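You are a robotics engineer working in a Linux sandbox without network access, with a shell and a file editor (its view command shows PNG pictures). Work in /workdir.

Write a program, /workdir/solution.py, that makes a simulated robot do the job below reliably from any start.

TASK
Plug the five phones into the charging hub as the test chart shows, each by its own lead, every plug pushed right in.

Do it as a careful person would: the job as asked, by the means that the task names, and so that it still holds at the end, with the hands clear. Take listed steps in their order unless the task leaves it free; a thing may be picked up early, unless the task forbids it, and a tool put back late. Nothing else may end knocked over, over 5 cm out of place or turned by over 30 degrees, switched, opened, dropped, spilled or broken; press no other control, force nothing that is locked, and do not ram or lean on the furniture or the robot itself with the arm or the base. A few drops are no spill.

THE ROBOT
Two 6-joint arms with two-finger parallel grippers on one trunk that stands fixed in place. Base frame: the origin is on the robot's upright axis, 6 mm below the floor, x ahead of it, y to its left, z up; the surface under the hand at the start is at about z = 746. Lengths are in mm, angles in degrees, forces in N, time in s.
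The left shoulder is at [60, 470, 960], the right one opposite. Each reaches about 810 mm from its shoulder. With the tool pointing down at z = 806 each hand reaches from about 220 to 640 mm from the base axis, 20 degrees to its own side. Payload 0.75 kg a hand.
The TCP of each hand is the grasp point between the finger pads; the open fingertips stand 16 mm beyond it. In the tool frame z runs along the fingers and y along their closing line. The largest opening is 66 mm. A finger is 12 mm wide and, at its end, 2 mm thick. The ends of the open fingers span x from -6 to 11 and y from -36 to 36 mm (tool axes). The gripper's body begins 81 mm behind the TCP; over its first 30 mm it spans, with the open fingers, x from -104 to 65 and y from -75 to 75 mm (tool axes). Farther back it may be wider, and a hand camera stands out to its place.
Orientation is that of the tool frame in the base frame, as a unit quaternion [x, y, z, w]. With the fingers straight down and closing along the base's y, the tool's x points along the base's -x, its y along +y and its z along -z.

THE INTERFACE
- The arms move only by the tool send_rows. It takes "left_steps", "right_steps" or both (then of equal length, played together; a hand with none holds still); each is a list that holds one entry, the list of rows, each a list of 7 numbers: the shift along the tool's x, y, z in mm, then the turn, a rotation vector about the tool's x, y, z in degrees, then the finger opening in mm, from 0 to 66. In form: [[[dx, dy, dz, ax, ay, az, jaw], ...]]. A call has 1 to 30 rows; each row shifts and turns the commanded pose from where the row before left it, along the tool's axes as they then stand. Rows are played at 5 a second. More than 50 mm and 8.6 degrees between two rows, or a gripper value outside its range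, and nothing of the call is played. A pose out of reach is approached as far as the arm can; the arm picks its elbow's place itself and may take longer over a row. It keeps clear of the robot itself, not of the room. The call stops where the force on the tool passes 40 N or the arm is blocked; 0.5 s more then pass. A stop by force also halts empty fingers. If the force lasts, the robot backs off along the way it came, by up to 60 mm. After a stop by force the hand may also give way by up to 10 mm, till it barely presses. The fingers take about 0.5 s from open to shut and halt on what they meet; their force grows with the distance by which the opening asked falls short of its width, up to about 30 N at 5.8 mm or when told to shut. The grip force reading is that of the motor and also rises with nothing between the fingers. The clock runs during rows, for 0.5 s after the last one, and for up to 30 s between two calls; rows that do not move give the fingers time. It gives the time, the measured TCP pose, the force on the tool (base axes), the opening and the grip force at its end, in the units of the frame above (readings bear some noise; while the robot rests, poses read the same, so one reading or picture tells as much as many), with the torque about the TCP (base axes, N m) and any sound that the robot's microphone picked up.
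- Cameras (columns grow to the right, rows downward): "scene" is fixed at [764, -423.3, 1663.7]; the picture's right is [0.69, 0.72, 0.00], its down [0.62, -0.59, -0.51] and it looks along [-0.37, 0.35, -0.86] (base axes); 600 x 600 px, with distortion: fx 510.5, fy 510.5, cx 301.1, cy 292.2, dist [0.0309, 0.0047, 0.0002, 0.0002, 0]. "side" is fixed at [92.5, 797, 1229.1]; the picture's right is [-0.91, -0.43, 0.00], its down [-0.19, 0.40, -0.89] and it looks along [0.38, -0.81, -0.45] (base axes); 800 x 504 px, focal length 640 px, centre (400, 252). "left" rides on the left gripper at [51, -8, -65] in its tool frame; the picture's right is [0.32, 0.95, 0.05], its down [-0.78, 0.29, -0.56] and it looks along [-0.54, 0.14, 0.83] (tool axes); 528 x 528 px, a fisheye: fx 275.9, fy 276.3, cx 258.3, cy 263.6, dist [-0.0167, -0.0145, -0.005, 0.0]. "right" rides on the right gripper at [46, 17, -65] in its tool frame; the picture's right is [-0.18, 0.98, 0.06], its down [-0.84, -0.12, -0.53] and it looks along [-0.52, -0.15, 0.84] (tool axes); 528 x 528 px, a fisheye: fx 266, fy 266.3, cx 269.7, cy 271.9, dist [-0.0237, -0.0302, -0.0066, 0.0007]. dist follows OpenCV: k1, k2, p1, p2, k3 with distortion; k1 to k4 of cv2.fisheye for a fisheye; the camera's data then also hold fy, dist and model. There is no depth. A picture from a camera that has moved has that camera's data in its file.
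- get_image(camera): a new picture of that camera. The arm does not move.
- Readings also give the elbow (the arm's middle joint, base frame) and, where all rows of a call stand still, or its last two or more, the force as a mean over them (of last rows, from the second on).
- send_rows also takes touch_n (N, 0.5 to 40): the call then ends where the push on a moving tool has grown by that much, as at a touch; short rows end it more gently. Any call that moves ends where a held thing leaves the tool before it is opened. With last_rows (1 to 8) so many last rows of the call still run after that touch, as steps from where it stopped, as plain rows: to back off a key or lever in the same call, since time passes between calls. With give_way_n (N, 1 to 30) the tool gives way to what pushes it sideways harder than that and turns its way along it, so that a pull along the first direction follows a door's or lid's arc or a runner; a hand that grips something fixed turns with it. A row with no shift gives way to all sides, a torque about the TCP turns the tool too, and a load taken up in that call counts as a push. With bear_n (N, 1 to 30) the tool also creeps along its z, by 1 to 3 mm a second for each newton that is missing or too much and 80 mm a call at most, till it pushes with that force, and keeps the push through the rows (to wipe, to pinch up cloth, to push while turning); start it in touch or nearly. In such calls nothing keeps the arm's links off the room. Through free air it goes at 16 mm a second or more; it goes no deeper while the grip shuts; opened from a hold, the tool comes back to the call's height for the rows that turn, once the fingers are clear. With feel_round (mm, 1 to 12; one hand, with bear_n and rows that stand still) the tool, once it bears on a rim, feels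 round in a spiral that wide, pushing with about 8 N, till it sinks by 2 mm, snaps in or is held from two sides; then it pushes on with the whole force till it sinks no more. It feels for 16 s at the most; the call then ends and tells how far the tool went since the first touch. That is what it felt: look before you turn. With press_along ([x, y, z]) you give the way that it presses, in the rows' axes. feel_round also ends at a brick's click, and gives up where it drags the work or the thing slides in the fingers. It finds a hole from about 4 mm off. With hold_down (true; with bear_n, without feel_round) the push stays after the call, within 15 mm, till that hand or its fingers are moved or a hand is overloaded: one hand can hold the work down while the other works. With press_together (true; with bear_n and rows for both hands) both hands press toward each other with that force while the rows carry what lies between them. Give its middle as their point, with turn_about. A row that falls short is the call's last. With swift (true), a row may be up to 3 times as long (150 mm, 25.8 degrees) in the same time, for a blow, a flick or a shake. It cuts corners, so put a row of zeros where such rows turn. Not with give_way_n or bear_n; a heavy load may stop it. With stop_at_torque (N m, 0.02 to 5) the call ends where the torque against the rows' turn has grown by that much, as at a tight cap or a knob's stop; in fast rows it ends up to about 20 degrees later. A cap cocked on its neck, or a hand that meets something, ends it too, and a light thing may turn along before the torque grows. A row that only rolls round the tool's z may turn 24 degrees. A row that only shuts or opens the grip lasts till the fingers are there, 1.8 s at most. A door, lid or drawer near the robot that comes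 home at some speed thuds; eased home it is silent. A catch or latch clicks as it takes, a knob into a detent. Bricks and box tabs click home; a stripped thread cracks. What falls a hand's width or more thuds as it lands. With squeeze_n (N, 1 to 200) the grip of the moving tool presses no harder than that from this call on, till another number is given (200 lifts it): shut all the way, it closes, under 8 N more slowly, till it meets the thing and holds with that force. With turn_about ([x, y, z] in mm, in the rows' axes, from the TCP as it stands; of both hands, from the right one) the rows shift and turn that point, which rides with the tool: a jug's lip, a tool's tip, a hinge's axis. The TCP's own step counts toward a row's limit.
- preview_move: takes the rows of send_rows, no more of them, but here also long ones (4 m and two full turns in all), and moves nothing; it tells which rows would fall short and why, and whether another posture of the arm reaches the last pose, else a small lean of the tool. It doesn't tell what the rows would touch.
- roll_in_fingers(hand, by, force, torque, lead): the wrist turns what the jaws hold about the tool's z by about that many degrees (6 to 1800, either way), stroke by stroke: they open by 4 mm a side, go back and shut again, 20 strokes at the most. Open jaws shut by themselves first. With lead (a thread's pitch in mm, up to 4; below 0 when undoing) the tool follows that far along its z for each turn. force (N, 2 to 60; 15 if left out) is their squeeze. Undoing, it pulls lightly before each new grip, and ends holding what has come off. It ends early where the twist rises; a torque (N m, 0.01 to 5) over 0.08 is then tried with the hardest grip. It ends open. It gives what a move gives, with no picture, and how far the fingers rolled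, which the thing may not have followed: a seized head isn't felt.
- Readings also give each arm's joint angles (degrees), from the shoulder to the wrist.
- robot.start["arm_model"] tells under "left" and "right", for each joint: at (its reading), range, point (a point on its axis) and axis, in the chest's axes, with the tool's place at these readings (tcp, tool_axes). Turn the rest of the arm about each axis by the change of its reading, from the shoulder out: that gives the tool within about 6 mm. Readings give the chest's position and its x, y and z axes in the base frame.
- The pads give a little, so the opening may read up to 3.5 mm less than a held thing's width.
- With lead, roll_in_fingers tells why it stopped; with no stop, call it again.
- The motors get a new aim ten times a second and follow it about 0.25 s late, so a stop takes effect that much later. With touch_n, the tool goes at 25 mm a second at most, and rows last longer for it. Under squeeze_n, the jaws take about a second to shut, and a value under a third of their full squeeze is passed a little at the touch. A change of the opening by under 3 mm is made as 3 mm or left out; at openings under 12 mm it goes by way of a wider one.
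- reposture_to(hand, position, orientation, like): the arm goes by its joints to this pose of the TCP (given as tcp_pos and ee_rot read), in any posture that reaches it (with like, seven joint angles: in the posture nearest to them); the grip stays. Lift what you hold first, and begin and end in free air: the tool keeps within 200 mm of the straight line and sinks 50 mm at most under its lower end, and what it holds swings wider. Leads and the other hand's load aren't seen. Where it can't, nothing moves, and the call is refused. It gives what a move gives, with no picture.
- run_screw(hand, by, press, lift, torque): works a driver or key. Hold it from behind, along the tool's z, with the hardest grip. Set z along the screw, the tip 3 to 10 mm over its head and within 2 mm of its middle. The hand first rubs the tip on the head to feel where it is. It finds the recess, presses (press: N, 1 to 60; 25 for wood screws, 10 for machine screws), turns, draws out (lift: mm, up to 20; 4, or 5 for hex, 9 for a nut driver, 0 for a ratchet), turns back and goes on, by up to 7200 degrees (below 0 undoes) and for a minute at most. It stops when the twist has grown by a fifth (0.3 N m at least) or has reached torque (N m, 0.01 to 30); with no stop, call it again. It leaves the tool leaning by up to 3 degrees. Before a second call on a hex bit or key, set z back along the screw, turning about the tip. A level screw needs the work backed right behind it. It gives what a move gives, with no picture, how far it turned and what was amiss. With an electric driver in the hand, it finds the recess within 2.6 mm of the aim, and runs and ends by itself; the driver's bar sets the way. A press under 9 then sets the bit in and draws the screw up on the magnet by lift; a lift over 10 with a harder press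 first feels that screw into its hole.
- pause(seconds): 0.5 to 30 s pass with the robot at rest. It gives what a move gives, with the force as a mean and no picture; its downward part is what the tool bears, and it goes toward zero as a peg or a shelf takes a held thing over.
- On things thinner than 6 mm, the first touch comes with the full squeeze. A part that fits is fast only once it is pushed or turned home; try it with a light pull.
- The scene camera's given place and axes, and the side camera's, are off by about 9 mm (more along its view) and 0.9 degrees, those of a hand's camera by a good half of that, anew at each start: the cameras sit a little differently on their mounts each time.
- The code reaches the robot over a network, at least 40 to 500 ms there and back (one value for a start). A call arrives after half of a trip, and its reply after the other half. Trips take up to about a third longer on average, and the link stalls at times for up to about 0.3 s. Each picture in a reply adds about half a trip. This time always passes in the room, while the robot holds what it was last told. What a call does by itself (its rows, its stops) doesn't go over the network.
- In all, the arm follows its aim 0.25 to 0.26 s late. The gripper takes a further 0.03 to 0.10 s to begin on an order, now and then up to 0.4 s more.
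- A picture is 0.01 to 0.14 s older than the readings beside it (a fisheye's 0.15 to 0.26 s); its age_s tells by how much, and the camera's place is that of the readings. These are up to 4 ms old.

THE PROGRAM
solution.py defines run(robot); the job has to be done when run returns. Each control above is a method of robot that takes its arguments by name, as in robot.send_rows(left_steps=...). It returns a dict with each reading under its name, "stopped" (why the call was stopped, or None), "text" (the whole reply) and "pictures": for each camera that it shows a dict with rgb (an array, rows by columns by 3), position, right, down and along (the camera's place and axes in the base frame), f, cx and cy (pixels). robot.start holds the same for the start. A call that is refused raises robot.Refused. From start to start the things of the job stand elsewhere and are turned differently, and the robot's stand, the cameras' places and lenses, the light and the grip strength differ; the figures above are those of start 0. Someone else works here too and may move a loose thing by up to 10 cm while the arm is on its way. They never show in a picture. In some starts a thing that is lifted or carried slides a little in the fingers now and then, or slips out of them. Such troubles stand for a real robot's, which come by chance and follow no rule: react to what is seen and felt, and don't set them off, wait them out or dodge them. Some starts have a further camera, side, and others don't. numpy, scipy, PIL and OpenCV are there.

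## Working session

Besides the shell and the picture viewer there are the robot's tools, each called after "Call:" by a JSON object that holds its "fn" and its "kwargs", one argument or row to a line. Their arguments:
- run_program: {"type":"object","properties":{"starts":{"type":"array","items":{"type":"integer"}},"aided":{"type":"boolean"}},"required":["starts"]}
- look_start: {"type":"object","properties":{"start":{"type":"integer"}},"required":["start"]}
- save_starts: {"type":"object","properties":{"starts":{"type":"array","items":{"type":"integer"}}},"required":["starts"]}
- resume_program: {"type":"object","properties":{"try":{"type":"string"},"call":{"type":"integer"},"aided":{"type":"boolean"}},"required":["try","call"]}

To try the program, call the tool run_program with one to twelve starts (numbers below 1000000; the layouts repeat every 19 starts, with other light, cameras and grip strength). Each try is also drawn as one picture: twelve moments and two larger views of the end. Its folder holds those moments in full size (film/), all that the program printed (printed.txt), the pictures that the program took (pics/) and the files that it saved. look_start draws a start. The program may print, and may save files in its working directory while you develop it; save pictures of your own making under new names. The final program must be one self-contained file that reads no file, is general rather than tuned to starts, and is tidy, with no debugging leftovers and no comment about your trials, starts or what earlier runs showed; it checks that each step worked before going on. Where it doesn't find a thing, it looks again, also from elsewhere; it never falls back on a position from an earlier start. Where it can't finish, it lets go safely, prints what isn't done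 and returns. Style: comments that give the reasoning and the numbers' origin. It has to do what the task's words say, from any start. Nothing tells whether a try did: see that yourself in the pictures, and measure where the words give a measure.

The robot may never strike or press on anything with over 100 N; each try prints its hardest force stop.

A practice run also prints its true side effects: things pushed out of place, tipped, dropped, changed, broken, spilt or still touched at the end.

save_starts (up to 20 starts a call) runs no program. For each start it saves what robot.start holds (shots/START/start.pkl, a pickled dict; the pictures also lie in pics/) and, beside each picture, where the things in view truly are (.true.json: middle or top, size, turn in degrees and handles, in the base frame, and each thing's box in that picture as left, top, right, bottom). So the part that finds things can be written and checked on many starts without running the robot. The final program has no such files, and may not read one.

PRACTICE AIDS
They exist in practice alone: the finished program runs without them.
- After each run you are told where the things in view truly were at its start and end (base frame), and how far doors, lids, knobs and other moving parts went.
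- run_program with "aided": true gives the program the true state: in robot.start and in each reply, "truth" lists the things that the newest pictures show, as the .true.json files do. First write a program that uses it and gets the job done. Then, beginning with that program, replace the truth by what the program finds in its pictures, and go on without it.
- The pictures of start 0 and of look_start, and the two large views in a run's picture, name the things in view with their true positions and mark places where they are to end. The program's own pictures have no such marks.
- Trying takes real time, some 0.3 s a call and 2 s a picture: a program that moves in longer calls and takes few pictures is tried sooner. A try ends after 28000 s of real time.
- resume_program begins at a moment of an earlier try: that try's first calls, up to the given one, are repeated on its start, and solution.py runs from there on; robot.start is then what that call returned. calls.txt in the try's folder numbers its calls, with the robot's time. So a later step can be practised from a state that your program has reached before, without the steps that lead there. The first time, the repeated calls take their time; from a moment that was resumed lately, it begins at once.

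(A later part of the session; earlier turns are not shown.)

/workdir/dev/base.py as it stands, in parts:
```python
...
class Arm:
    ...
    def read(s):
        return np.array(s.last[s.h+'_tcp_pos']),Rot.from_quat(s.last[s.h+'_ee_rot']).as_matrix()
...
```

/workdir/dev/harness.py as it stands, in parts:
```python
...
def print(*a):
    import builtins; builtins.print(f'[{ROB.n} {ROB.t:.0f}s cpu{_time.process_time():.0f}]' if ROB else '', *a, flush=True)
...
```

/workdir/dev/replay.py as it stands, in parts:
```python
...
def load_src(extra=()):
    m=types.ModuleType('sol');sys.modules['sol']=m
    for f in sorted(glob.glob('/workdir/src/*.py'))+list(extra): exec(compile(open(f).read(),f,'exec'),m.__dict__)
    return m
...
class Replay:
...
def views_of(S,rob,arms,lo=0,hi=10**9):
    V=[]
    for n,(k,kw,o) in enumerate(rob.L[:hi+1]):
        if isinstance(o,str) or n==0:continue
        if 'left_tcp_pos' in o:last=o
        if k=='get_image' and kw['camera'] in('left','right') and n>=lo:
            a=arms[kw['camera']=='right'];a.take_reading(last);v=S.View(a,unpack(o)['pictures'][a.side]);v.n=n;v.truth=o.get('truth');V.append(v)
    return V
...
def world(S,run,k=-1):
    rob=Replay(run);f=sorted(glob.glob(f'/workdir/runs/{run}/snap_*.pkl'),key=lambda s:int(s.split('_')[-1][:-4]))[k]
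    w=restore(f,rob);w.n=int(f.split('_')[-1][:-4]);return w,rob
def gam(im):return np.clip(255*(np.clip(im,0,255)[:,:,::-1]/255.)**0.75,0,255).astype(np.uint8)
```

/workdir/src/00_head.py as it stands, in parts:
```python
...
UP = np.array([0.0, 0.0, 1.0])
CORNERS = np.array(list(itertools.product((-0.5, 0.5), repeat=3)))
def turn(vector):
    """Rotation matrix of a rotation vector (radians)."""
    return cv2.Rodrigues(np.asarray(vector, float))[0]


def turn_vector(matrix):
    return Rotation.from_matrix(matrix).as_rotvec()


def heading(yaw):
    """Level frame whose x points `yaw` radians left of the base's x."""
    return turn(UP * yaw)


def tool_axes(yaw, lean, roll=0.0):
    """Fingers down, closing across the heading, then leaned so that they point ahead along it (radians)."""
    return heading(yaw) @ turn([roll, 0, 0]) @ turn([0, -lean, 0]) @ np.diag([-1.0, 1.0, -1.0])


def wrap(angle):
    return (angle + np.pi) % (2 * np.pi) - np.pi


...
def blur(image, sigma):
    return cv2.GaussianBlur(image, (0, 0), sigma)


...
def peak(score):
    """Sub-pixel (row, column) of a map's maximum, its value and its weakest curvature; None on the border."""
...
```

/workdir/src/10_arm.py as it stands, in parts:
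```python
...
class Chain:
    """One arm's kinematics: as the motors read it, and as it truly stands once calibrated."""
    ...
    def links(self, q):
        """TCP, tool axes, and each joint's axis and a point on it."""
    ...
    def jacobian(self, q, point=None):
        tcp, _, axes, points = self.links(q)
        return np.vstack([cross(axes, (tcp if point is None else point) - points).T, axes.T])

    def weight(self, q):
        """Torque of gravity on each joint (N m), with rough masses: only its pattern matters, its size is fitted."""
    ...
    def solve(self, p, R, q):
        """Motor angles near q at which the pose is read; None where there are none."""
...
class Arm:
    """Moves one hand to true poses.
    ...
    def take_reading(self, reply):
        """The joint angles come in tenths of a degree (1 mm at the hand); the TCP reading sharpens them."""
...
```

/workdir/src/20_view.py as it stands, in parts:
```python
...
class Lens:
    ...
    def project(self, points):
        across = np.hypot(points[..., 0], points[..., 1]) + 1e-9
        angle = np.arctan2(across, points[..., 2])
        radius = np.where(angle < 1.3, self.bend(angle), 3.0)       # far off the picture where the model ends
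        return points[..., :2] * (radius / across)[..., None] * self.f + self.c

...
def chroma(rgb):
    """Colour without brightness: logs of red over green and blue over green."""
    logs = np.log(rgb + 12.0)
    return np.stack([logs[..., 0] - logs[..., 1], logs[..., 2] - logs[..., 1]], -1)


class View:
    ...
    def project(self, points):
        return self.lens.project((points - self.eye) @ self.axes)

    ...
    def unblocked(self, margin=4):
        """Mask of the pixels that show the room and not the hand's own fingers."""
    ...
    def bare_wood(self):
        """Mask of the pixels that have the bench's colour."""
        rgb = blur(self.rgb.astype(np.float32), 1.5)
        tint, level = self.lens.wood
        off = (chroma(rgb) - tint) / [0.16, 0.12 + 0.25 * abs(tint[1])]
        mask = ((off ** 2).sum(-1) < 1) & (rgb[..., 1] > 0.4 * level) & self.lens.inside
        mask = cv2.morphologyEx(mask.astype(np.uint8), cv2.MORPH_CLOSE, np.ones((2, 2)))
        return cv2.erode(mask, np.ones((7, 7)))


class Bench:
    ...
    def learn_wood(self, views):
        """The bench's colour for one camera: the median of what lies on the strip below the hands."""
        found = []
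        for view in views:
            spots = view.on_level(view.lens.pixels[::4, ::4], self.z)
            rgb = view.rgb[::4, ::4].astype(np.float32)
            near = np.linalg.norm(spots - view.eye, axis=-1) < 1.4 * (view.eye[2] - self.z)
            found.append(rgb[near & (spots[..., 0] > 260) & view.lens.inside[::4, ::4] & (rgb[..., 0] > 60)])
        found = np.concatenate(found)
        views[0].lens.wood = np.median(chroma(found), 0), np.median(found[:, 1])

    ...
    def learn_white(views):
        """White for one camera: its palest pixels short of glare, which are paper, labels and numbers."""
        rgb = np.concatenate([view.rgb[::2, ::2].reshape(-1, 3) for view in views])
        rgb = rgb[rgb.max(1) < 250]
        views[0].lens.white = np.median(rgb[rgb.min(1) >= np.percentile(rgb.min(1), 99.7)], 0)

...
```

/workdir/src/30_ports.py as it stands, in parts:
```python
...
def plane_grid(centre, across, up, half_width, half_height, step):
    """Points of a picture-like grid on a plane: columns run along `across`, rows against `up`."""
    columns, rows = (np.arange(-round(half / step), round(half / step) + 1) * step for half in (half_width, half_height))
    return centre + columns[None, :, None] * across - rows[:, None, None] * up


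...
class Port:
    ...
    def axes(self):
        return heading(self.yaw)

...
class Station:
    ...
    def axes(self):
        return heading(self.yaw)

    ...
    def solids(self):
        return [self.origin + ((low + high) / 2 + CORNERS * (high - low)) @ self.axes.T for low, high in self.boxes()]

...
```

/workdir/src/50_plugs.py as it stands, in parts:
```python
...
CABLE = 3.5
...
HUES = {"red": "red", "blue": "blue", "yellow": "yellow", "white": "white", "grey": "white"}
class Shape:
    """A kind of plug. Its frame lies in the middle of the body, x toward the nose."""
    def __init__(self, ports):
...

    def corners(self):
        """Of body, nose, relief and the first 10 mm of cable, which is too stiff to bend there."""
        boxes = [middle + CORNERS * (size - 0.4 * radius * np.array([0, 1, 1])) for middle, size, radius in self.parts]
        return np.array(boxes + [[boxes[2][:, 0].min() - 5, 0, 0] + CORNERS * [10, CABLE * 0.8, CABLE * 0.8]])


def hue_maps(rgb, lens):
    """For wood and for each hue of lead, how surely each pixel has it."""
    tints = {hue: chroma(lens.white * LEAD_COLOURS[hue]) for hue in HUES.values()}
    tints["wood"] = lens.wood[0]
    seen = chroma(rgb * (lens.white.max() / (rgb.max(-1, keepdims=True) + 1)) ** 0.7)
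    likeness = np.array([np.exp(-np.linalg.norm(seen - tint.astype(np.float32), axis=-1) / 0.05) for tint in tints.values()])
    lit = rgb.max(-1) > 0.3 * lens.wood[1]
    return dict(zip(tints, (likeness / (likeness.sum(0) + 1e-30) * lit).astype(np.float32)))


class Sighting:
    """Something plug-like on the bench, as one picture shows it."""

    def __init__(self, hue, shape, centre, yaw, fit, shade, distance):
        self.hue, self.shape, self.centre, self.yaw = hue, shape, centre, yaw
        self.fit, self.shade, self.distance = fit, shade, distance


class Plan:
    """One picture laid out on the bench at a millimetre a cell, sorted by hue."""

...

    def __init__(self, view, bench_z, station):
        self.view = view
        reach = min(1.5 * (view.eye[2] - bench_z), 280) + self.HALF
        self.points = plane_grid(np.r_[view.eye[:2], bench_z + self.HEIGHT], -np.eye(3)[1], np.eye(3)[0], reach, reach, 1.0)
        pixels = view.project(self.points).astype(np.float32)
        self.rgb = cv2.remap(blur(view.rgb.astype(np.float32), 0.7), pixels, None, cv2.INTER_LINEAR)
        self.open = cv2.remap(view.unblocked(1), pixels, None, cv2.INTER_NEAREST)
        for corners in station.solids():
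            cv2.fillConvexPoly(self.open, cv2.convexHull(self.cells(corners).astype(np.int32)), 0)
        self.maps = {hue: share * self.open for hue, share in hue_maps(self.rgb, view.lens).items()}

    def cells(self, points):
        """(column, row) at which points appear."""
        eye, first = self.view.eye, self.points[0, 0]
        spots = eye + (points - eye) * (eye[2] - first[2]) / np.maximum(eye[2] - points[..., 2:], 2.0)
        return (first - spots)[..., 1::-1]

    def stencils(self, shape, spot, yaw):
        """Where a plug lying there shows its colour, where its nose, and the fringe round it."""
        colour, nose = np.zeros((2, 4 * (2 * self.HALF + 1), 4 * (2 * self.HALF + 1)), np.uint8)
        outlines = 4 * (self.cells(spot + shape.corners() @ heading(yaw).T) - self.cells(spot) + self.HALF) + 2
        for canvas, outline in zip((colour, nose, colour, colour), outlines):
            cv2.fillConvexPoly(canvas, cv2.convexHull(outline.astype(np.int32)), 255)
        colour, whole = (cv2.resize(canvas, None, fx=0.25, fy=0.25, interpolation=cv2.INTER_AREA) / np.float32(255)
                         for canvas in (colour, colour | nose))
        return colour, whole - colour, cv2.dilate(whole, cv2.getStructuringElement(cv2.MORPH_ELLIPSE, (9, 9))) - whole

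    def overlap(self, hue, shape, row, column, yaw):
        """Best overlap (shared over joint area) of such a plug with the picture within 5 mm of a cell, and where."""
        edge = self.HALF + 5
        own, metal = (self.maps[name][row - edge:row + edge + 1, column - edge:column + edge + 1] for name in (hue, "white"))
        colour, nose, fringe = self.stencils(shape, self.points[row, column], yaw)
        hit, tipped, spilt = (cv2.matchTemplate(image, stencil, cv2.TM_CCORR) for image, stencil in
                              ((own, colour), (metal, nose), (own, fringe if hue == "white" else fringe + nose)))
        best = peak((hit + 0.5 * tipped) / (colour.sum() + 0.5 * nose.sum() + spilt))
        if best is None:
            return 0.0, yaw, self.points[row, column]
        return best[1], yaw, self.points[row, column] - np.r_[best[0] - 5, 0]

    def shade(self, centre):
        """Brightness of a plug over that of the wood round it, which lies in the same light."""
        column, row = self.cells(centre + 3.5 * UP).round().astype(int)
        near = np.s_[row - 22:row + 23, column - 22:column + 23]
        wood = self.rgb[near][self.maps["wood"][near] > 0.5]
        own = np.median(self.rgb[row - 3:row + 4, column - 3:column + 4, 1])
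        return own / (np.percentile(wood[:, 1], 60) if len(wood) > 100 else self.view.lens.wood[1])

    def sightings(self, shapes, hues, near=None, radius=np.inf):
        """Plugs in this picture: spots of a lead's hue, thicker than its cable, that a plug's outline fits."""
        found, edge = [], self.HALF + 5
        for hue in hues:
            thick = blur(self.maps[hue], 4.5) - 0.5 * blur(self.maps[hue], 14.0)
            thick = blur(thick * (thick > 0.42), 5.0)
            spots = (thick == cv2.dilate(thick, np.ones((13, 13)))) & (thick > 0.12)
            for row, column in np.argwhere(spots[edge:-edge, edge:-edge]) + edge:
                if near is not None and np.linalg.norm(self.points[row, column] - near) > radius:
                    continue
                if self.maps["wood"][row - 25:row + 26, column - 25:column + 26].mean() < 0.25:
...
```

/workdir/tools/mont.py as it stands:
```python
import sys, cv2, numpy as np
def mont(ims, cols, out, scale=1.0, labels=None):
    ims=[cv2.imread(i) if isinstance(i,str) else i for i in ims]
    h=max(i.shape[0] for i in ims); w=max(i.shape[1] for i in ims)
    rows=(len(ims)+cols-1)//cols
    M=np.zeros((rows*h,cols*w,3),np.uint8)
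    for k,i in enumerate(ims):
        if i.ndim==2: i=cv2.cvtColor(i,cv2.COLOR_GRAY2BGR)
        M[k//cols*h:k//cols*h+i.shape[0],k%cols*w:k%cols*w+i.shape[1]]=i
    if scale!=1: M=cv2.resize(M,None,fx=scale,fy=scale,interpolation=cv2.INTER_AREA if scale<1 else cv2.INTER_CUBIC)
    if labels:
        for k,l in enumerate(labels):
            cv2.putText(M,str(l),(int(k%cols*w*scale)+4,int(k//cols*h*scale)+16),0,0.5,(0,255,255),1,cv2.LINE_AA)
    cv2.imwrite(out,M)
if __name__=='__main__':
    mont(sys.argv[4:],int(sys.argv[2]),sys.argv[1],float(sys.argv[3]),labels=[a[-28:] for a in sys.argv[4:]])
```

View /workdir/v/a.png

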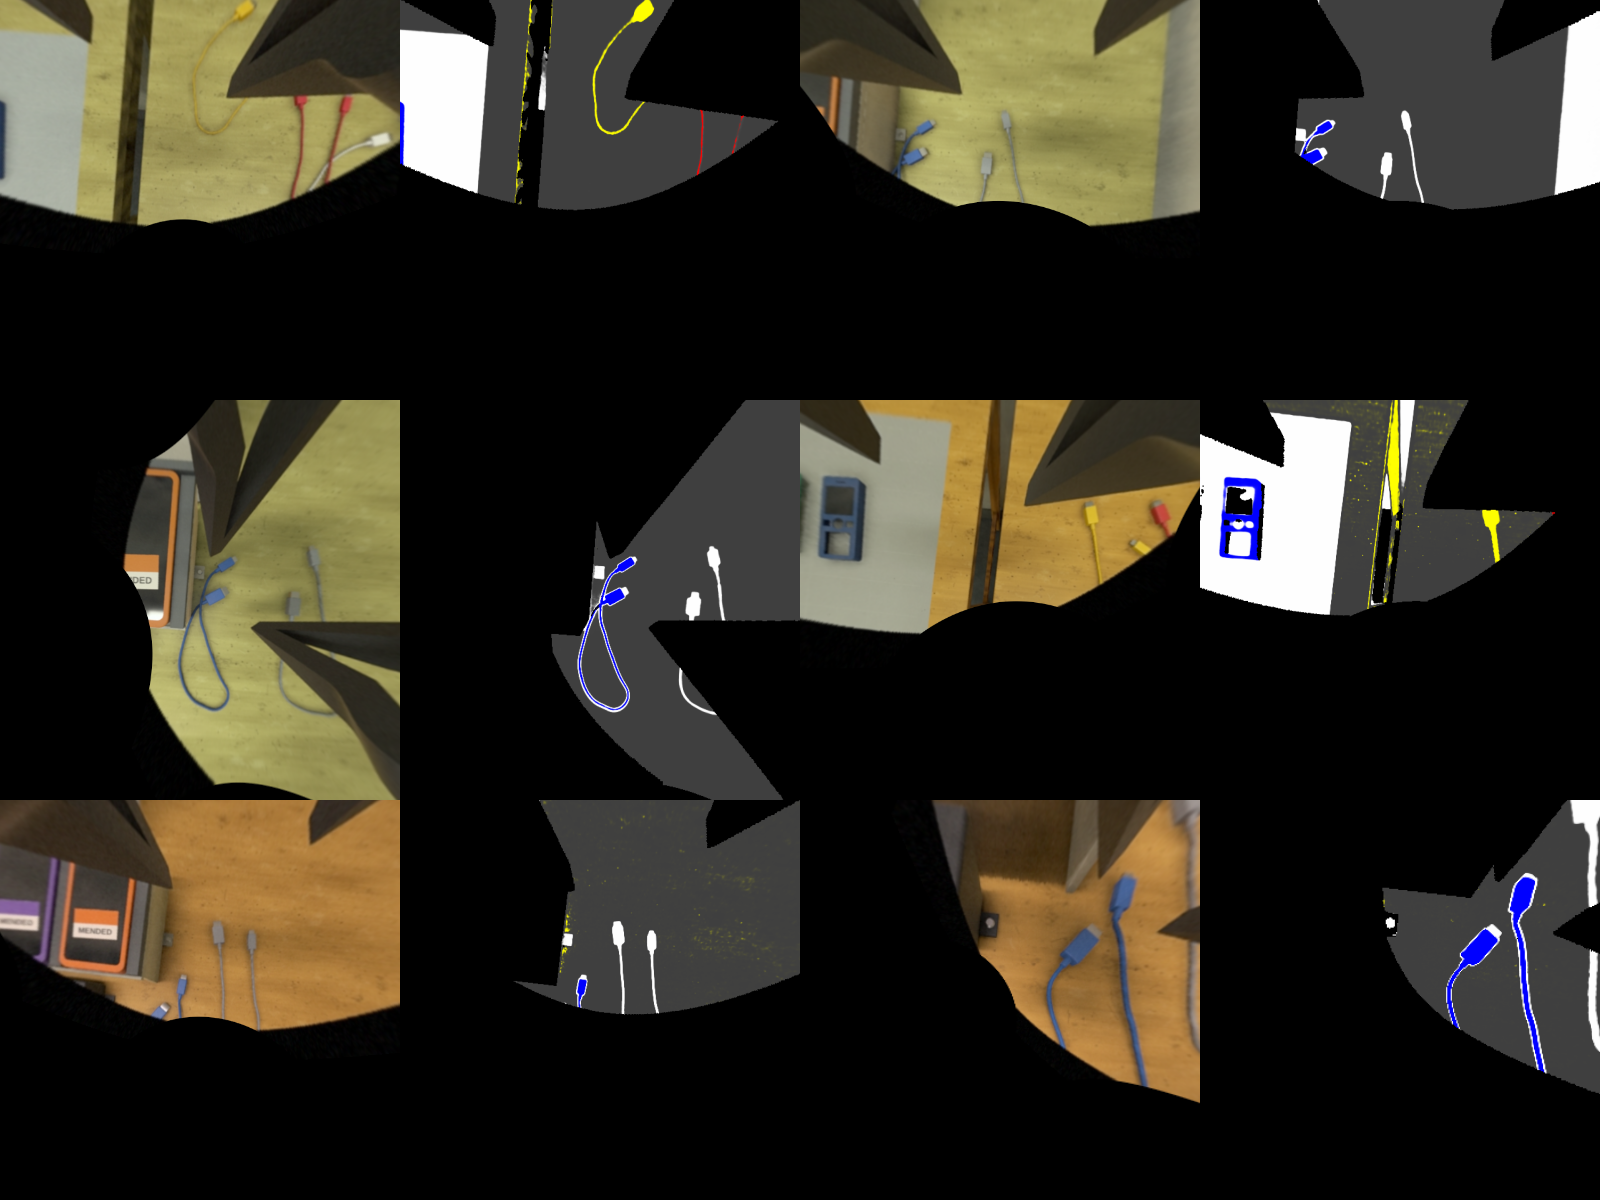

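```bash
cd /workdir && python3 - <<'E'
s=open('/workdir/src/50_plugs.py').read()
i=s.index("    def corners(self):");j=s.index("class Sighting")
s=s[:i]+'''    def corners(self):
        """Of body, relief, the first 14 mm of cable (too stiff to bend much), nose, and as much room ahead of it."""
        body, nose, relief = (middle + CORNERS * (size - 0.4 * radius * np.array([0, 1, 1]))
                              for middle, size, radius in self.parts)
        cable = [relief[:, 0].min() - 7, 0, 0] + CORNERS * [14, CABLE, CABLE]
        return np.array([body, relief, cable, nose, self.tip + [5, 0, 0] + CORNERS * [10, CABLE, CABLE]])


def hue_maps(rgb, lens):
    """For wood and for each hue of lead, how surely each pixel has it."""
    def tint(colour):
        return ((colour + 3) / (colour.sum(-1, keepdims=True) + 9)).astype(np.float32)

    colours = {hue: lens.white * LEAD_COLOURS[hue] for hue in HUES.values()} | {"wood": lens.wood}
    seen = tint(rgb)
    likeness = np.array([np.exp(-np.linalg.norm(seen - tint(colour), axis=-1) / 0.015) for colour in colours.values()])
    lit = rgb.max(-1) > 0.25 * lens.wood.max()
    maps = dict(zip(colours, likeness / (likeness.sum(0) + np.float32(1e-30)) * lit))
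    # Blurred together, blue and wood look white.
    halo = maps["white"] * cv2.dilate(maps["blue"], np.ones((5, 5)))
    maps["white"] -= halo
    maps["blue"] += halo / 2
    return maps


'''+s[j:]
i=s.index("    def __init__(self, view, bench_z, station):");j=s.index("    def cells(self")
s=s[:i]+'''    def __init__(self, view, station, centre, reach):
        self.view = view
        reach += self.HALF + 5
        self.points = plane_grid(np.r_[centre[:2], station.origin[2] + self.HEIGHT], -np.eye(3)[1], np.eye(3)[0], reach, reach, 1.0)
        pixels = view.project(self.points).astype(np.float32)
        self.rgb = cv2.remap(blur(view.rgb.astype(np.float32), 0.7), pixels, None, cv2.INTER_LINEAR)
        line = view.eye - self.points
        free = cv2.remap(view.unblocked(1), pixels, None, cv2.INTER_NEAREST) * (np.linalg.norm(line, axis=-1) < 2.6 * line[..., 2])
        for corners in station.solids():
            cv2.fillConvexPoly(free, cv2.convexHull(self.cells(corners).astype(np.int32)), 0)
        self.maps = {hue: share * free for hue, share in hue_maps(self.rgb, view.lens).items()}
        self.known = sum(self.maps.values())

'''+s[j:]
i=s.index("    def stencils(self")
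s=s[:i]+'''    def stencils(self, shape, spot, yaw):
        """Where a plug lying there shows its colour, where its nose, and the fringe round it."""
        canvas, layers = np.zeros((4 * (2 * self.HALF + 1),) * 2, np.uint8), []
        for outline in 4 * (self.cells(spot + shape.corners() @ heading(yaw).T) - self.cells(spot) + self.HALF) + 2:
            cv2.fillConvexPoly(canvas, cv2.convexHull(outline.astype(np.int32)), 255)
            layers.append(canvas.copy())
        colour, whole, ahead = (cv2.resize(layer, None, fx=0.25, fy=0.25, interpolation=cv2.INTER_AREA) / np.float32(255)
                                for layer in layers[2:])
        return colour, whole - colour, cv2.dilate(ahead, cv2.getStructuringElement(cv2.MORPH_ELLIPSE, (11, 11))) - whole

    def overlap(self, hue, shape, row, column, yaw):
        """Best overlap (shared over joint area) of such a plug with the picture within 5 mm of a cell, and where."""
        edge = self.HALF + 5
        near = np.s_[row - edge:row + edge + 1, column - edge:column + edge + 1]
        own = self.maps[hue][near]
        colour, nose, fringe = self.stencils(shape, self.points[row, column], yaw)
        # What is hidden may be more of the same thing, so it counts half against the plug's ending there.
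        hit, tipped, spilt = (cv2.matchTemplate(image, stencil, cv2.TM_CCORR) for image, stencil in (
            (own, colour), (self.maps["white"][near], nose),
            (own + (1 - self.known[near]) / 2, fringe if hue == "white" else fringe + nose)))
        best = peak((hit + tipped / 2) / (colour.sum() + nose.sum() / 2 + spilt))
        if best is None:
            return 0.0, yaw, self.points[row, column]
        return best[1], yaw, self.points[row, column] - np.r_[best[0] - 5, 0]

    def shade(self, centre):
        """Brightness of a plug over that of the wood round it, which lies in the same light."""
        column, row = self.cells(centre + 3.5 * UP).round().astype(int)
        near = np.s_[row - 22:row + 23, column - 22:column + 23]
        wood = self.rgb[near][self.maps["wood"][near] > 0.5]
        own = np.median(self.rgb[row - 3:row + 4, column - 3:column + 4, 1]) + 1
        return own / (np.percentile(wood[:, 1], 60) if len(wood) > 100 else self.view.lens.wood[1])

    def sightings(self, shapes, hues):
        """Plugs in this picture: spots of a lead's hue, thicker than its cable, that a plug's outline fits."""
        found, edge = [], self.HALF + 5
        for hue in hues:
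            thick = blur(self.maps[hue], 4.0) - 0.5 * blur(self.maps[hue], 14.0)
            thick = blur(thick * (thick > 0.42), 5.0)
            spots = (thick == cv2.dilate(thick, np.ones((13, 13)))) & (thick > 0.12)
            spots &= cv2.blur(self.maps["wood"], (51, 51)) > 0.25
            for row, column in np.argwhere(spots[edge:-edge, edge:-edge]) + edge:
                results = []
                for shape, way in itertools.product(shapes, (0, np.pi)):
                    best = (0.0, results[0][1] + way, None) if results else (0.0, 0.0, None)
                    for steps in ([-16, -8, 0, 8, 16] if results else np.arange(0, 360, 15), [-4, 4], [-2, 2], [-1, 1]):
                        tried = [self.overlap(hue, shape, row, column, best[1] + step) for step in np.radians(steps)]
                        best = max(*tried, best, key=lambda result: result[0])
                    results.append((*best, shape))
                fit, yaw, centre, shape = max(results, key=lambda result: result[0])
                if fit > 0.5:
                    found.append(Sighting(hue, shape, centre, wrap(yaw), fit, self.shade(centre),
                                          np.linalg.norm(centre - self.view.eye)))
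        return found


'''
open('/workdir/src/50_plugs.py','w').write(s)
s=open('/workdir/src/20_view.py').read()
s=s.replace("views[0].lens.wood = np.median(chroma(found), 0), np.median(found[:, 1])","views[0].lens.wood = np.median(found / (found[:, 1:2] + 1), 0) * np.median(found[:, 1] + 1)")
s=s.replace("        tint, level = self.lens.wood\n","        tint, level = chroma(self.lens.wood), self.lens.wood[1]\n")
open('/workdir/src/20_view.py','w').write(s)
s=open('/workdir/dev/replay.py').read()
s=s.replace("w.n=int(f.split('_')[-1][:-4]);return w,rob","""w.n=int(f.split('_')[-1][:-4])
    for a in w.arms:
        V=[v for v in w.bench.views if v.side==a.side];w.bench.learn_wood(V[:14]);w.bench.learn_white(V)
    if not hasattr(w.station,'chart_span'):w.station.chart_span=(-330,330)
    return w,rob""")
open('/workdir/dev/replay.py','w').write(s)
E
cd dev; cat > t14.py <<'E'
from replay import *
import time
S=load_src();ims=[]
for run in sys.argv[1:]:
    w,rob=world(S,run);st=w.station;V=views_of(S,rob,w.arms,w.n+1)[3:]
    shapes=[S.Shape(st.hub),S.Shape(st.phones)]
    T={t['name']:t for t in rob.start['truth'] if 'plug' in t['name']}
    R={};t0=time.time();bad=[]
    for i,v in enumerate(w.bench.views[:28:2]+V):
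        pl=S.Plan(v,st,v.eye+v.axes[:,2]*200,200);F=pl.sightings(shapes,['red','blue','yellow','white'])
        for f in F:
            n=min(T,key=lambda n:np.linalg.norm((T[n]['centre']-f.centre)[:2]));d=(f.centre-T[n]['centre'])@S.heading(np.radians(T[n]['yaw']+90))
            dy=np.degrees(S.wrap(f.yaw-np.radians(T[n]['yaw']+90)))
            ok=np.hypot(*d[:2])<14 and S.HUES[n.split()[1]]==f.hue
            if ok and f.shape.kind==n.split()[0] and abs(dy)<20:R.setdefault(n,[]).append([f.fit,*d[:2],dy,f.shade])
            else:bad.append((round(f.fit,2),n if ok else f.hue,f.shape.kind,round(dy),round(f.distance),round(float(f.shade),1)))
    print(run,(time.time()-t0)/i)
    for k in sorted(R,key=str):a=np.array(R[k]);print(k,len(a),'fit',np.percentile(a[:,0],[0,50,100]),'shade %.2f'%np.median(a[:,-1]),'sd',a[:,1:].std(0))
    print(len(bad),sorted(bad)[::-1][:8])
E
python3 t14.py 018_start{4,6,8}
```

```text
018_start4 0.5753980954488118
slim blue plug 6 fit [0.64 0.71 0.8 ] shade 0.80 sd [0.32 0.33 0.37 0.05]
slim grey plug 8 fit [0.61 0.8  0.85] shade 1.15 sd [0.56 0.37 0.7  0.05]
slim red plug 6 fit [0.52 0.83 0.87] shade 0.50 sd [0.6  0.29 1.34 0.02]
slim white plug 7 fit [0.65 0.79 0.87] shade 1.92 sd [0.93 0.56 1.12 0.05]
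slim yellow plug 8 fit [0.67 0.8  0.87] shade 1.49 sd [0.48 0.32 0.97 0.07]
wide blue plug 7 fit [0.56 0.72 0.75] shade 0.87 sd [2.47 0.66 1.59 0.05]
wide grey plug 3 fit [0.8  0.81 0.82] shade 1.42 sd [0.67 0.36 0.47 0.09]
wide red plug 3 fit [0.84 0.88 0.89] shade 0.48 sd [0.39 0.25 0.   0.01]
wide white plug 5 fit [0.59 0.84 0.89] shade 1.98 sd [1.85 0.69 0.8  0.05]
wide yellow plug 7 fit [0.69 0.74 0.79] shade 1.63 sd [0.73 0.3  0.88 0.1 ]
8 [(0.81, 'wide grey plug', 'slim', 3, 274, 1.3), (0.61, 'wide white plug', 'slim', -7, 261, 1.8), (0.6, 'white', 'wide', 138, 235, 1.8), (0.6, 'white', 'wide', -178, 269, 1.7), (0.58, 'wide white plug', 'slim', 8, 203, 1.9), (0.56, 'wide white plug', 'slim', 7, 216, 2.1), (0.53, 'white', 'slim', -73, 323, 0.4), (0.51, 'white', 'wide', -67, 320, 0.4)]
018_start6 0.6298432103518782
slim blue plug 8 fit [0.53 0.65 0.71] shade 0.66 sd [0.71 0.33 1.39 0.06]
slim grey plug 9 fit [0.59 0.82 0.86] shade 0.93 sd [0.66 0.33 3.72 0.1 ]
slim red plug 10 fit [0.65 0.84 0.86] shade 0.36 sd [0.49 0.3  2.17 0.04]
slim white plug 8 fit [0.72 0.83 0.86] shade 1.50 sd [0.6  0.36 1.27 0.02]
slim yellow plug 7 fit [0.51 0.76 0.84] shade 1.17 sd [3.66 0.84 5.5  0.03]
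wide blue plug 7 fit [0.52 0.64 0.66] shade 0.70 sd [0.8  0.52 2.9  0.04]
wide grey plug 8 fit [0.67 0.85 0.88] shade 1.00 sd [0.36 0.58 0.83 0.11]
wide red plug 5 fit [0.74 0.84 0.87] shade 0.32 sd [0.36 0.57 1.36 0.04]
wide white plug 8 fit [0.68 0.86 0.89] shade 1.62 sd [0.34 0.94 0.7  0.11]
wide yellow plug 4 fit [0.78 0.82 0.84] shade 1.26 sd [0.45 0.21 0.43 0.07]
7 [(0.76, 'wide red plug', 'slim', -3, 289, 0.3), (0.72, 'wide red plug', 'slim', 1, 414, 0.3), (0.61, 'white', 'slim', -20, 257, 0.6), (0.58, 'white', 'slim', 177, 266, 0.4), (0.57, 'white', 'wide', -33, 311, 0.5), (0.51, 'white', 'slim', 74, 369, 0.8), (0.51, 'white', 'slim', -129, 293, 0.6)]
018_start8 0.6380494460463524
slim blue plug 7 fit [0.67 0.74 0.77] shade 0.83 sd [0.33 0.19 0.99 0.07]
slim grey plug 6 fit [0.73 0.86 0.88] shade 1.12 sd [0.31 0.22 0.9  0.1 ]
slim red plug 5 fit [0.63 0.81 0.87] shade 0.45 sd [0.62 0.81 1.47 0.03]
slim white plug 6 fit [0.8  0.85 0.88] shade 1.84 sd [0.28 0.26 0.75 0.06]
slim yellow plug 8 fit [0.51 0.66 0.72] shade 1.54 sd [0.48 0.4  1.98 0.06]
wide blue plug 7 fit [0.57 0.76 0.82] shade 0.84 sd [0.57 0.41 0.35 0.02]
wide grey plug 9 fit [0.7  0.88 0.9 ] shade 1.17 sd [0.43 0.55 1.79 0.09]
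wide red plug 9 fit [0.59 0.83 0.89] shade 0.43 sd [0.82 0.41 0.5  0.05]
wide white plug 5 fit [0.86 0.88 0.9 ] shade 1.84 sd [0.48 0.47 0.4  0.08]
wide yellow plug 12 fit [0.53 0.69 0.79] shade 1.41 sd [1.77 1.24 1.21 0.07]
16 [(0.64, 'wide white plug', 'slim', 10, 215, 1.8), (0.64, 'wide grey plug', 'wide', 169, 359, 1.2), (0.62, 'white', 'slim', -119, 368, 1.2), (0.61, 'white', 'wide', 140, 406, 0.7), (0.59, 'white', 'wide', -52, 355, 1.4), (0.57, 'white', 'wide', -66, 276, 1.2), (0.57, 'white', 'wide', -72, 322, 1.2), (0.57, 'white', 'wide', -154, 302, 1.1)]
```

```bash
cd /workdir/dev; cat > t15.py <<'E'
from replay import *
S=load_src()
run=sys.argv[1]
w,rob=world(S,run)
for a in w.arms:
    print(np.degrees(a.lag_fit).ravel(),np.degrees(a.trim))
    p,R=a.chain.links(a.order)[:2];o=a.order
    for n,(k,kw,r) in enumerate(rob.L):
        if n<=w.n or k!='send_rows' or a.side+'_steps' not in kw:continue
        O=[o]
        for row in kw[a.side+'_steps'][0]:
            p=p+R@row[:3];R=R@S.turn(np.radians(row[3:6]));o=a.chain.solve(p,R,o);O.append(o)
        q0=a.q;a.take_reading(r)
        print(n,'lag',np.degrees(o-a.q),'dq',np.degrees(a.q-q0)[:3],'o1',np.degrees(np.array(O)[-9:,0]-o[0]))
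E
python3 t15.py 018_start4 | cut -c1-190 | head -24
```

```text
[ 0.13  0.    0.1   0.    0.2  -0.08  0.24  0.05 -0.32  0.07  0.08  0.06 -0.59 -0.2   0.04 -0.   -0.07 -0.37  0.11 -0.01  0.37  0.    0.21  0.  ] [-0.01 -0.07  0.53 -0.04 -0.11  0.22]
103 lag [-0.32  0.52 -1.05 -0.28  0.18 -0.51] dq [ 14.45  10.13 -32.21] o1 [-10.65  -7.78  -5.05  -2.45   0.     0.     0.     0.     0.  ]
105 lag [ 0.57 -0.18 -0.78 -1.04  0.26  0.69] dq [-52.5  -68.53  77.47] o1 [26.64 21.28 15.09  8.02  0.05  0.02  0.01  0.    0.  ]
111 lag [ 0.1   0.13 -0.14 -1.07  0.23  0.44] dq [  4.14  74.96 -75.27] o1 [-0.06 -0.05 -0.04 -0.03 -0.01 -0.01 -0.    0.    0.  ]
113 lag [-0.04  0.21  0.13 -1.65 -0.17  0.62] dq [ 1.15 -8.31 28.91] o1 [-0.35 -0.16 -0.08 -0.13 -0.02 -0.01 -0.    0.    0.  ]
115 lag [-0.51 -0.25  0.17 -0.65 -0.4  -0.55] dq [  9.26   4.69 -21.16] o1 [-1.24 -0.31  0.6   0.35  0.17  0.07  0.02  0.    0.  ]
116 lag [-0.49 -0.41  0.33 -0.86 -0.59 -0.01] dq [-0.02  0.17 -0.16] o1 [0. 0. 0. 0.]
118 lag [-0.38  0.17  0.   -0.92 -0.29  0.34] dq [-3.51 -4.48 20.88] o1 [2.78 1.76 0.95 0.35 0.14 0.06 0.01 0.   0.  ]
120 lag [-0.06 -0.16 -0.16 -0.81 -0.01  0.29] dq [  6.11   8.39 -28.96] o1 [-4.5  -3.58 -2.48 -1.27  0.    0.    0.    0.    0.  ]
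121 lag [-0.07 -0.2  -0.07 -0.68  0.43  0.28] dq [ 0.01  0.04 -0.09] o1 [0. 0. 0. 0.]
123 lag [-0.01  0.62 -0.16 -1.93 -0.31  1.33] dq [ -4.38 -25.31  61.64] o1 [-0.48 -0.8  -0.96 -0.74 -0.42 -0.17 -0.04  0.    0.  ]
125 lag [-0.08  0.3  -0.6  -0.45  0.16  0.07] dq [ 15.78  21.93 -55.21] o1 [-7.71 -5.91 -4.04 -2.1  -0.13 -0.05 -0.01  0.    0.  ]
126 lag [-0.07  0.27 -0.45 -0.42  0.08  0.06] dq [-0.01  0.03 -0.14] o1 [0. 0. 0. 0.]
128 lag [-0.31  0.44  0.35 -1.32 -0.29  0.78] dq [  5.09 -22.16  55.99] o1 [0.09 0.51 0.76 0.77 0.44 0.18 0.04 0.   0.  ]
130 lag [ 0.55 -0.15 -1.3  -1.04  0.22  0.56] dq [-33.62 -49.92  14.14] o1 [21.26 17.29 12.5   6.78  0.06  0.02  0.01  0.    0.  ]
138 lag [-0.03  0.19 -0.96 -1.17  0.05  1.11] dq [ -6.71  50.03 -28.04] o1 [0.17 0.14 0.1  0.07 0.03 0.01 0.   0.   0.  ]
139 lag [-0.03  0.22 -1.   -1.26  0.25  1.1 ] dq [-0.01 -0.03  0.04] o1 [0. 0. 0. 0.]
141 lag [-0.53  0.47  0.15 -2.54  0.46  1.94] dq [ 11.21 -10.95  34.94] o1 [-0.27  0.73  1.27  1.31  0.81  0.32  0.08  0.    0.  ]
143 lag [-0.27  0.33 -1.23 -1.01  0.48  0.04] dq [ -5.05  20.21 -51.93] o1 [5.11 3.98 2.73 1.39 0.   0.   0.   0.   0.  ]
144 lag [-0.27  0.33 -1.23 -1.01  0.48  0.04] dq [0. 0. 0.] o1 [0. 0. 0. 0.]
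146 lag [ 0.03  0.02  0.33 -5.78 -0.59  5.14] dq [ -3.12 -16.05  44.86] o1 [-1.12 -1.36 -1.44 -1.03 -0.6  -0.24 -0.06  0.    0.  ]
148 lag [ 0.76 -0.21 -1.08 -1.16  0.1   0.84] dq [  3.59 -43.11  -0.2 ] o1 [-5.68 -4.82 -3.61 -2.04 -0.1  -0.04 -0.01  0.    0.  ]
[ 0.22  0.    0.23  0.    0.46 -0.09  0.06  0.07  0.24 -0.11  0.2   0.07 -0.59 -0.21  0.02 -0.01  0.07 -0.2   0.01 -0.01  0.38  0.    0.21  0.  ] [ 0.34  0.08 -0.36 -0.23  0.09  0.21]
106 lag [ 0.42  0.35  0.6  -0.16 -0.12  0.5 ] dq [ 45.85  46.98 -40.71] o1 [-1.79 -0.24 -0.18 -0.12 -0.06 -0.02 -0.01  0.    0.  ]
```

```bash
cd /workdir/dev; cat > t15.py <<'E'
from replay import *
S=load_src()
for run in sys.argv[1:]:
  rob=Replay(run)
  for side in('left','right'):
    a=S.Arm.__new__(S.Arm);a.side=side;a.chain=S.Chain(rob.start,side);a.take_reading(rob.start)
    o=a.q;p,R=a.chain.links(o)[:2];p0=p;A=[];B=[];R0=R
    for n,(k,kw,r) in enumerate(rob.L):
        if k=='reposture_to' and kw['hand']==side:p=np.array(kw['position']);R=S.Rotation.from_quat(kw['orientation']).as_matrix()
        if k!='send_rows' or a.side+'_steps' not in kw:continue
        O=[o]
        for row in kw[a.side+'_steps'][0]:
            p=p+R@row[:3];R=R@S.turn(np.radians(row[3:6]));o=a.chain.solve(p,R,o);O.append(o)
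        q0=a.q;a.take_reading(r);O=np.array(O)
        if np.abs(O[-1]-O[-2]).max()>1e-5:continue
        Ji=np.linalg.inv(a.chain.jacobian(o,p0));ld=a.chain.weight(o)
        for j in range(6):
            d=o[j]-O[:,j];far=np.flatnonzero(np.abs(d)>np.radians(1.5))
            if len(far) and abs(o[4])>.3:
                s=np.sign(d[far[-1]]);row=np.zeros(30);row[:6]=Ji[j];row[6+4*j:10+4*j]=[1,ld[j],s,s*abs(ld[j])];A.append(row);B.append(o[j]-a.q[j])
    A=np.array(A);B=np.array(B)
    for m in (np.r_[6:30],np.array([i for i in range(30) if i<6 or (i-6)%4])):
        x=np.zeros(30);x[m]=np.linalg.solve(A[:,m].T@A[:,m]+np.diag(1e-3*(m>5)),A[:,m].T@B);res=np.degrees(A@x-B)
        print(side,x[:3],np.degrees(x[3:6]),'res',np.array([res[A[:,6+4*j]>0].std() for j in range(6)]))
    print('  ',np.degrees(x[6:]).reshape(6,4)[:,1:].ravel(),np.degrees(S.turn_vector(R0@S.tool_axes(0,0).T)))
E
python3 t15.py 018_start{4,6,8}
```

```text
left [0. 0. 0.] [0. 0. 0.] res [0.34 0.29 0.47 0.51 0.23 0.44]
left [ 2.1  -1.03 -8.66] [1.13 0.62 0.16] res [0.21 0.29 0.43 0.14 0.2  0.23]
   [ 0.    0.17  0.   -0.17  0.13  0.08 -0.11  0.9  -0.16 -0.34  0.08  0.73 -0.76  0.2  -0.7   0.    0.33  0.  ] [ 1.14  0.6  -0.24]
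right [0. 0. 0.] [0. 0. 0.] res [0.32 0.3  0.37 0.43 0.19 0.39]
right [ -0.22  -0.02 -11.03] [-1.18  0.89 -0.02] res [0.15 0.25 0.3  0.15 0.2  0.2 ]
   [ 0.    0.34  0.   -0.14  0.2   0.04 -0.18  0.57 -0.05 -1.15  0.12 -0.62  0.37  0.09 -0.71  0.    0.36  0.  ] [-1.1   0.89  0.3 ]
left [0. 0. 0.] [0. 0. 0.] res [0.23 0.21 0.48 0.41 0.29 0.3 ]
left [ 0.36 -0.83 -7.74] [0.96 0.67 0.02] res [0.12 0.18 0.28 0.14 0.2  0.18]
   [ 0.    0.27  0.   -0.13  0.21  0.05 -0.16  1.97 -0.41 -0.14  0.12  0.55 -0.35  0.15 -0.47  0.    0.3   0.  ] [ 1.03  0.87 -0.1 ]
right [0. 0. 0.] [0. 0. 0.] res [0.27 0.26 0.45 0.43 0.28 0.3 ]
right [-1.43 -0.33 -8.07] [-1.    0.89 -0.  ] res [0.15 0.24 0.26 0.09 0.2  0.16]
   [ 0.    0.19  0.   -0.14  0.24  0.05 -0.2   0.55 -0.07 -0.29  0.    1.12 -0.76 -0.05  0.8   0.    0.32  0.  ] [-0.91  0.78  0.38]
left [0. 0. 0.] [0. 0. 0.] res [0.34 0.27 0.62 0.47 0.31 0.37]
left [-0.7  -0.12 -9.7 ] [1.17 0.73 0.03] res [0.17 0.24 0.42 0.16 0.29 0.24]
   [ 0.    0.26  0.   -0.12  0.2   0.06 -0.19  0.97 -0.16 -0.67  0.1   0.31 -0.52 -0.01  0.6   0.    0.38  0.  ] [ 1.11  0.78 -0.33]
right [0. 0. 0.] [0. 0. 0.] res [0.19 0.37 0.68 0.42 0.43 0.33]
right [-1.28 -0.92 -7.95] [-0.87  1.12  0.08] res [0.17 0.26 0.3  0.19 0.24 0.25]
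   [ 0.    0.2   0.   -0.13  0.24  0.05 -0.26  0.96 -0.2  -1.02  0.06  0.42 -0.84 -0.01  0.08  0.    0.28  0.  ] [-0.79  0.87  0.22]
```

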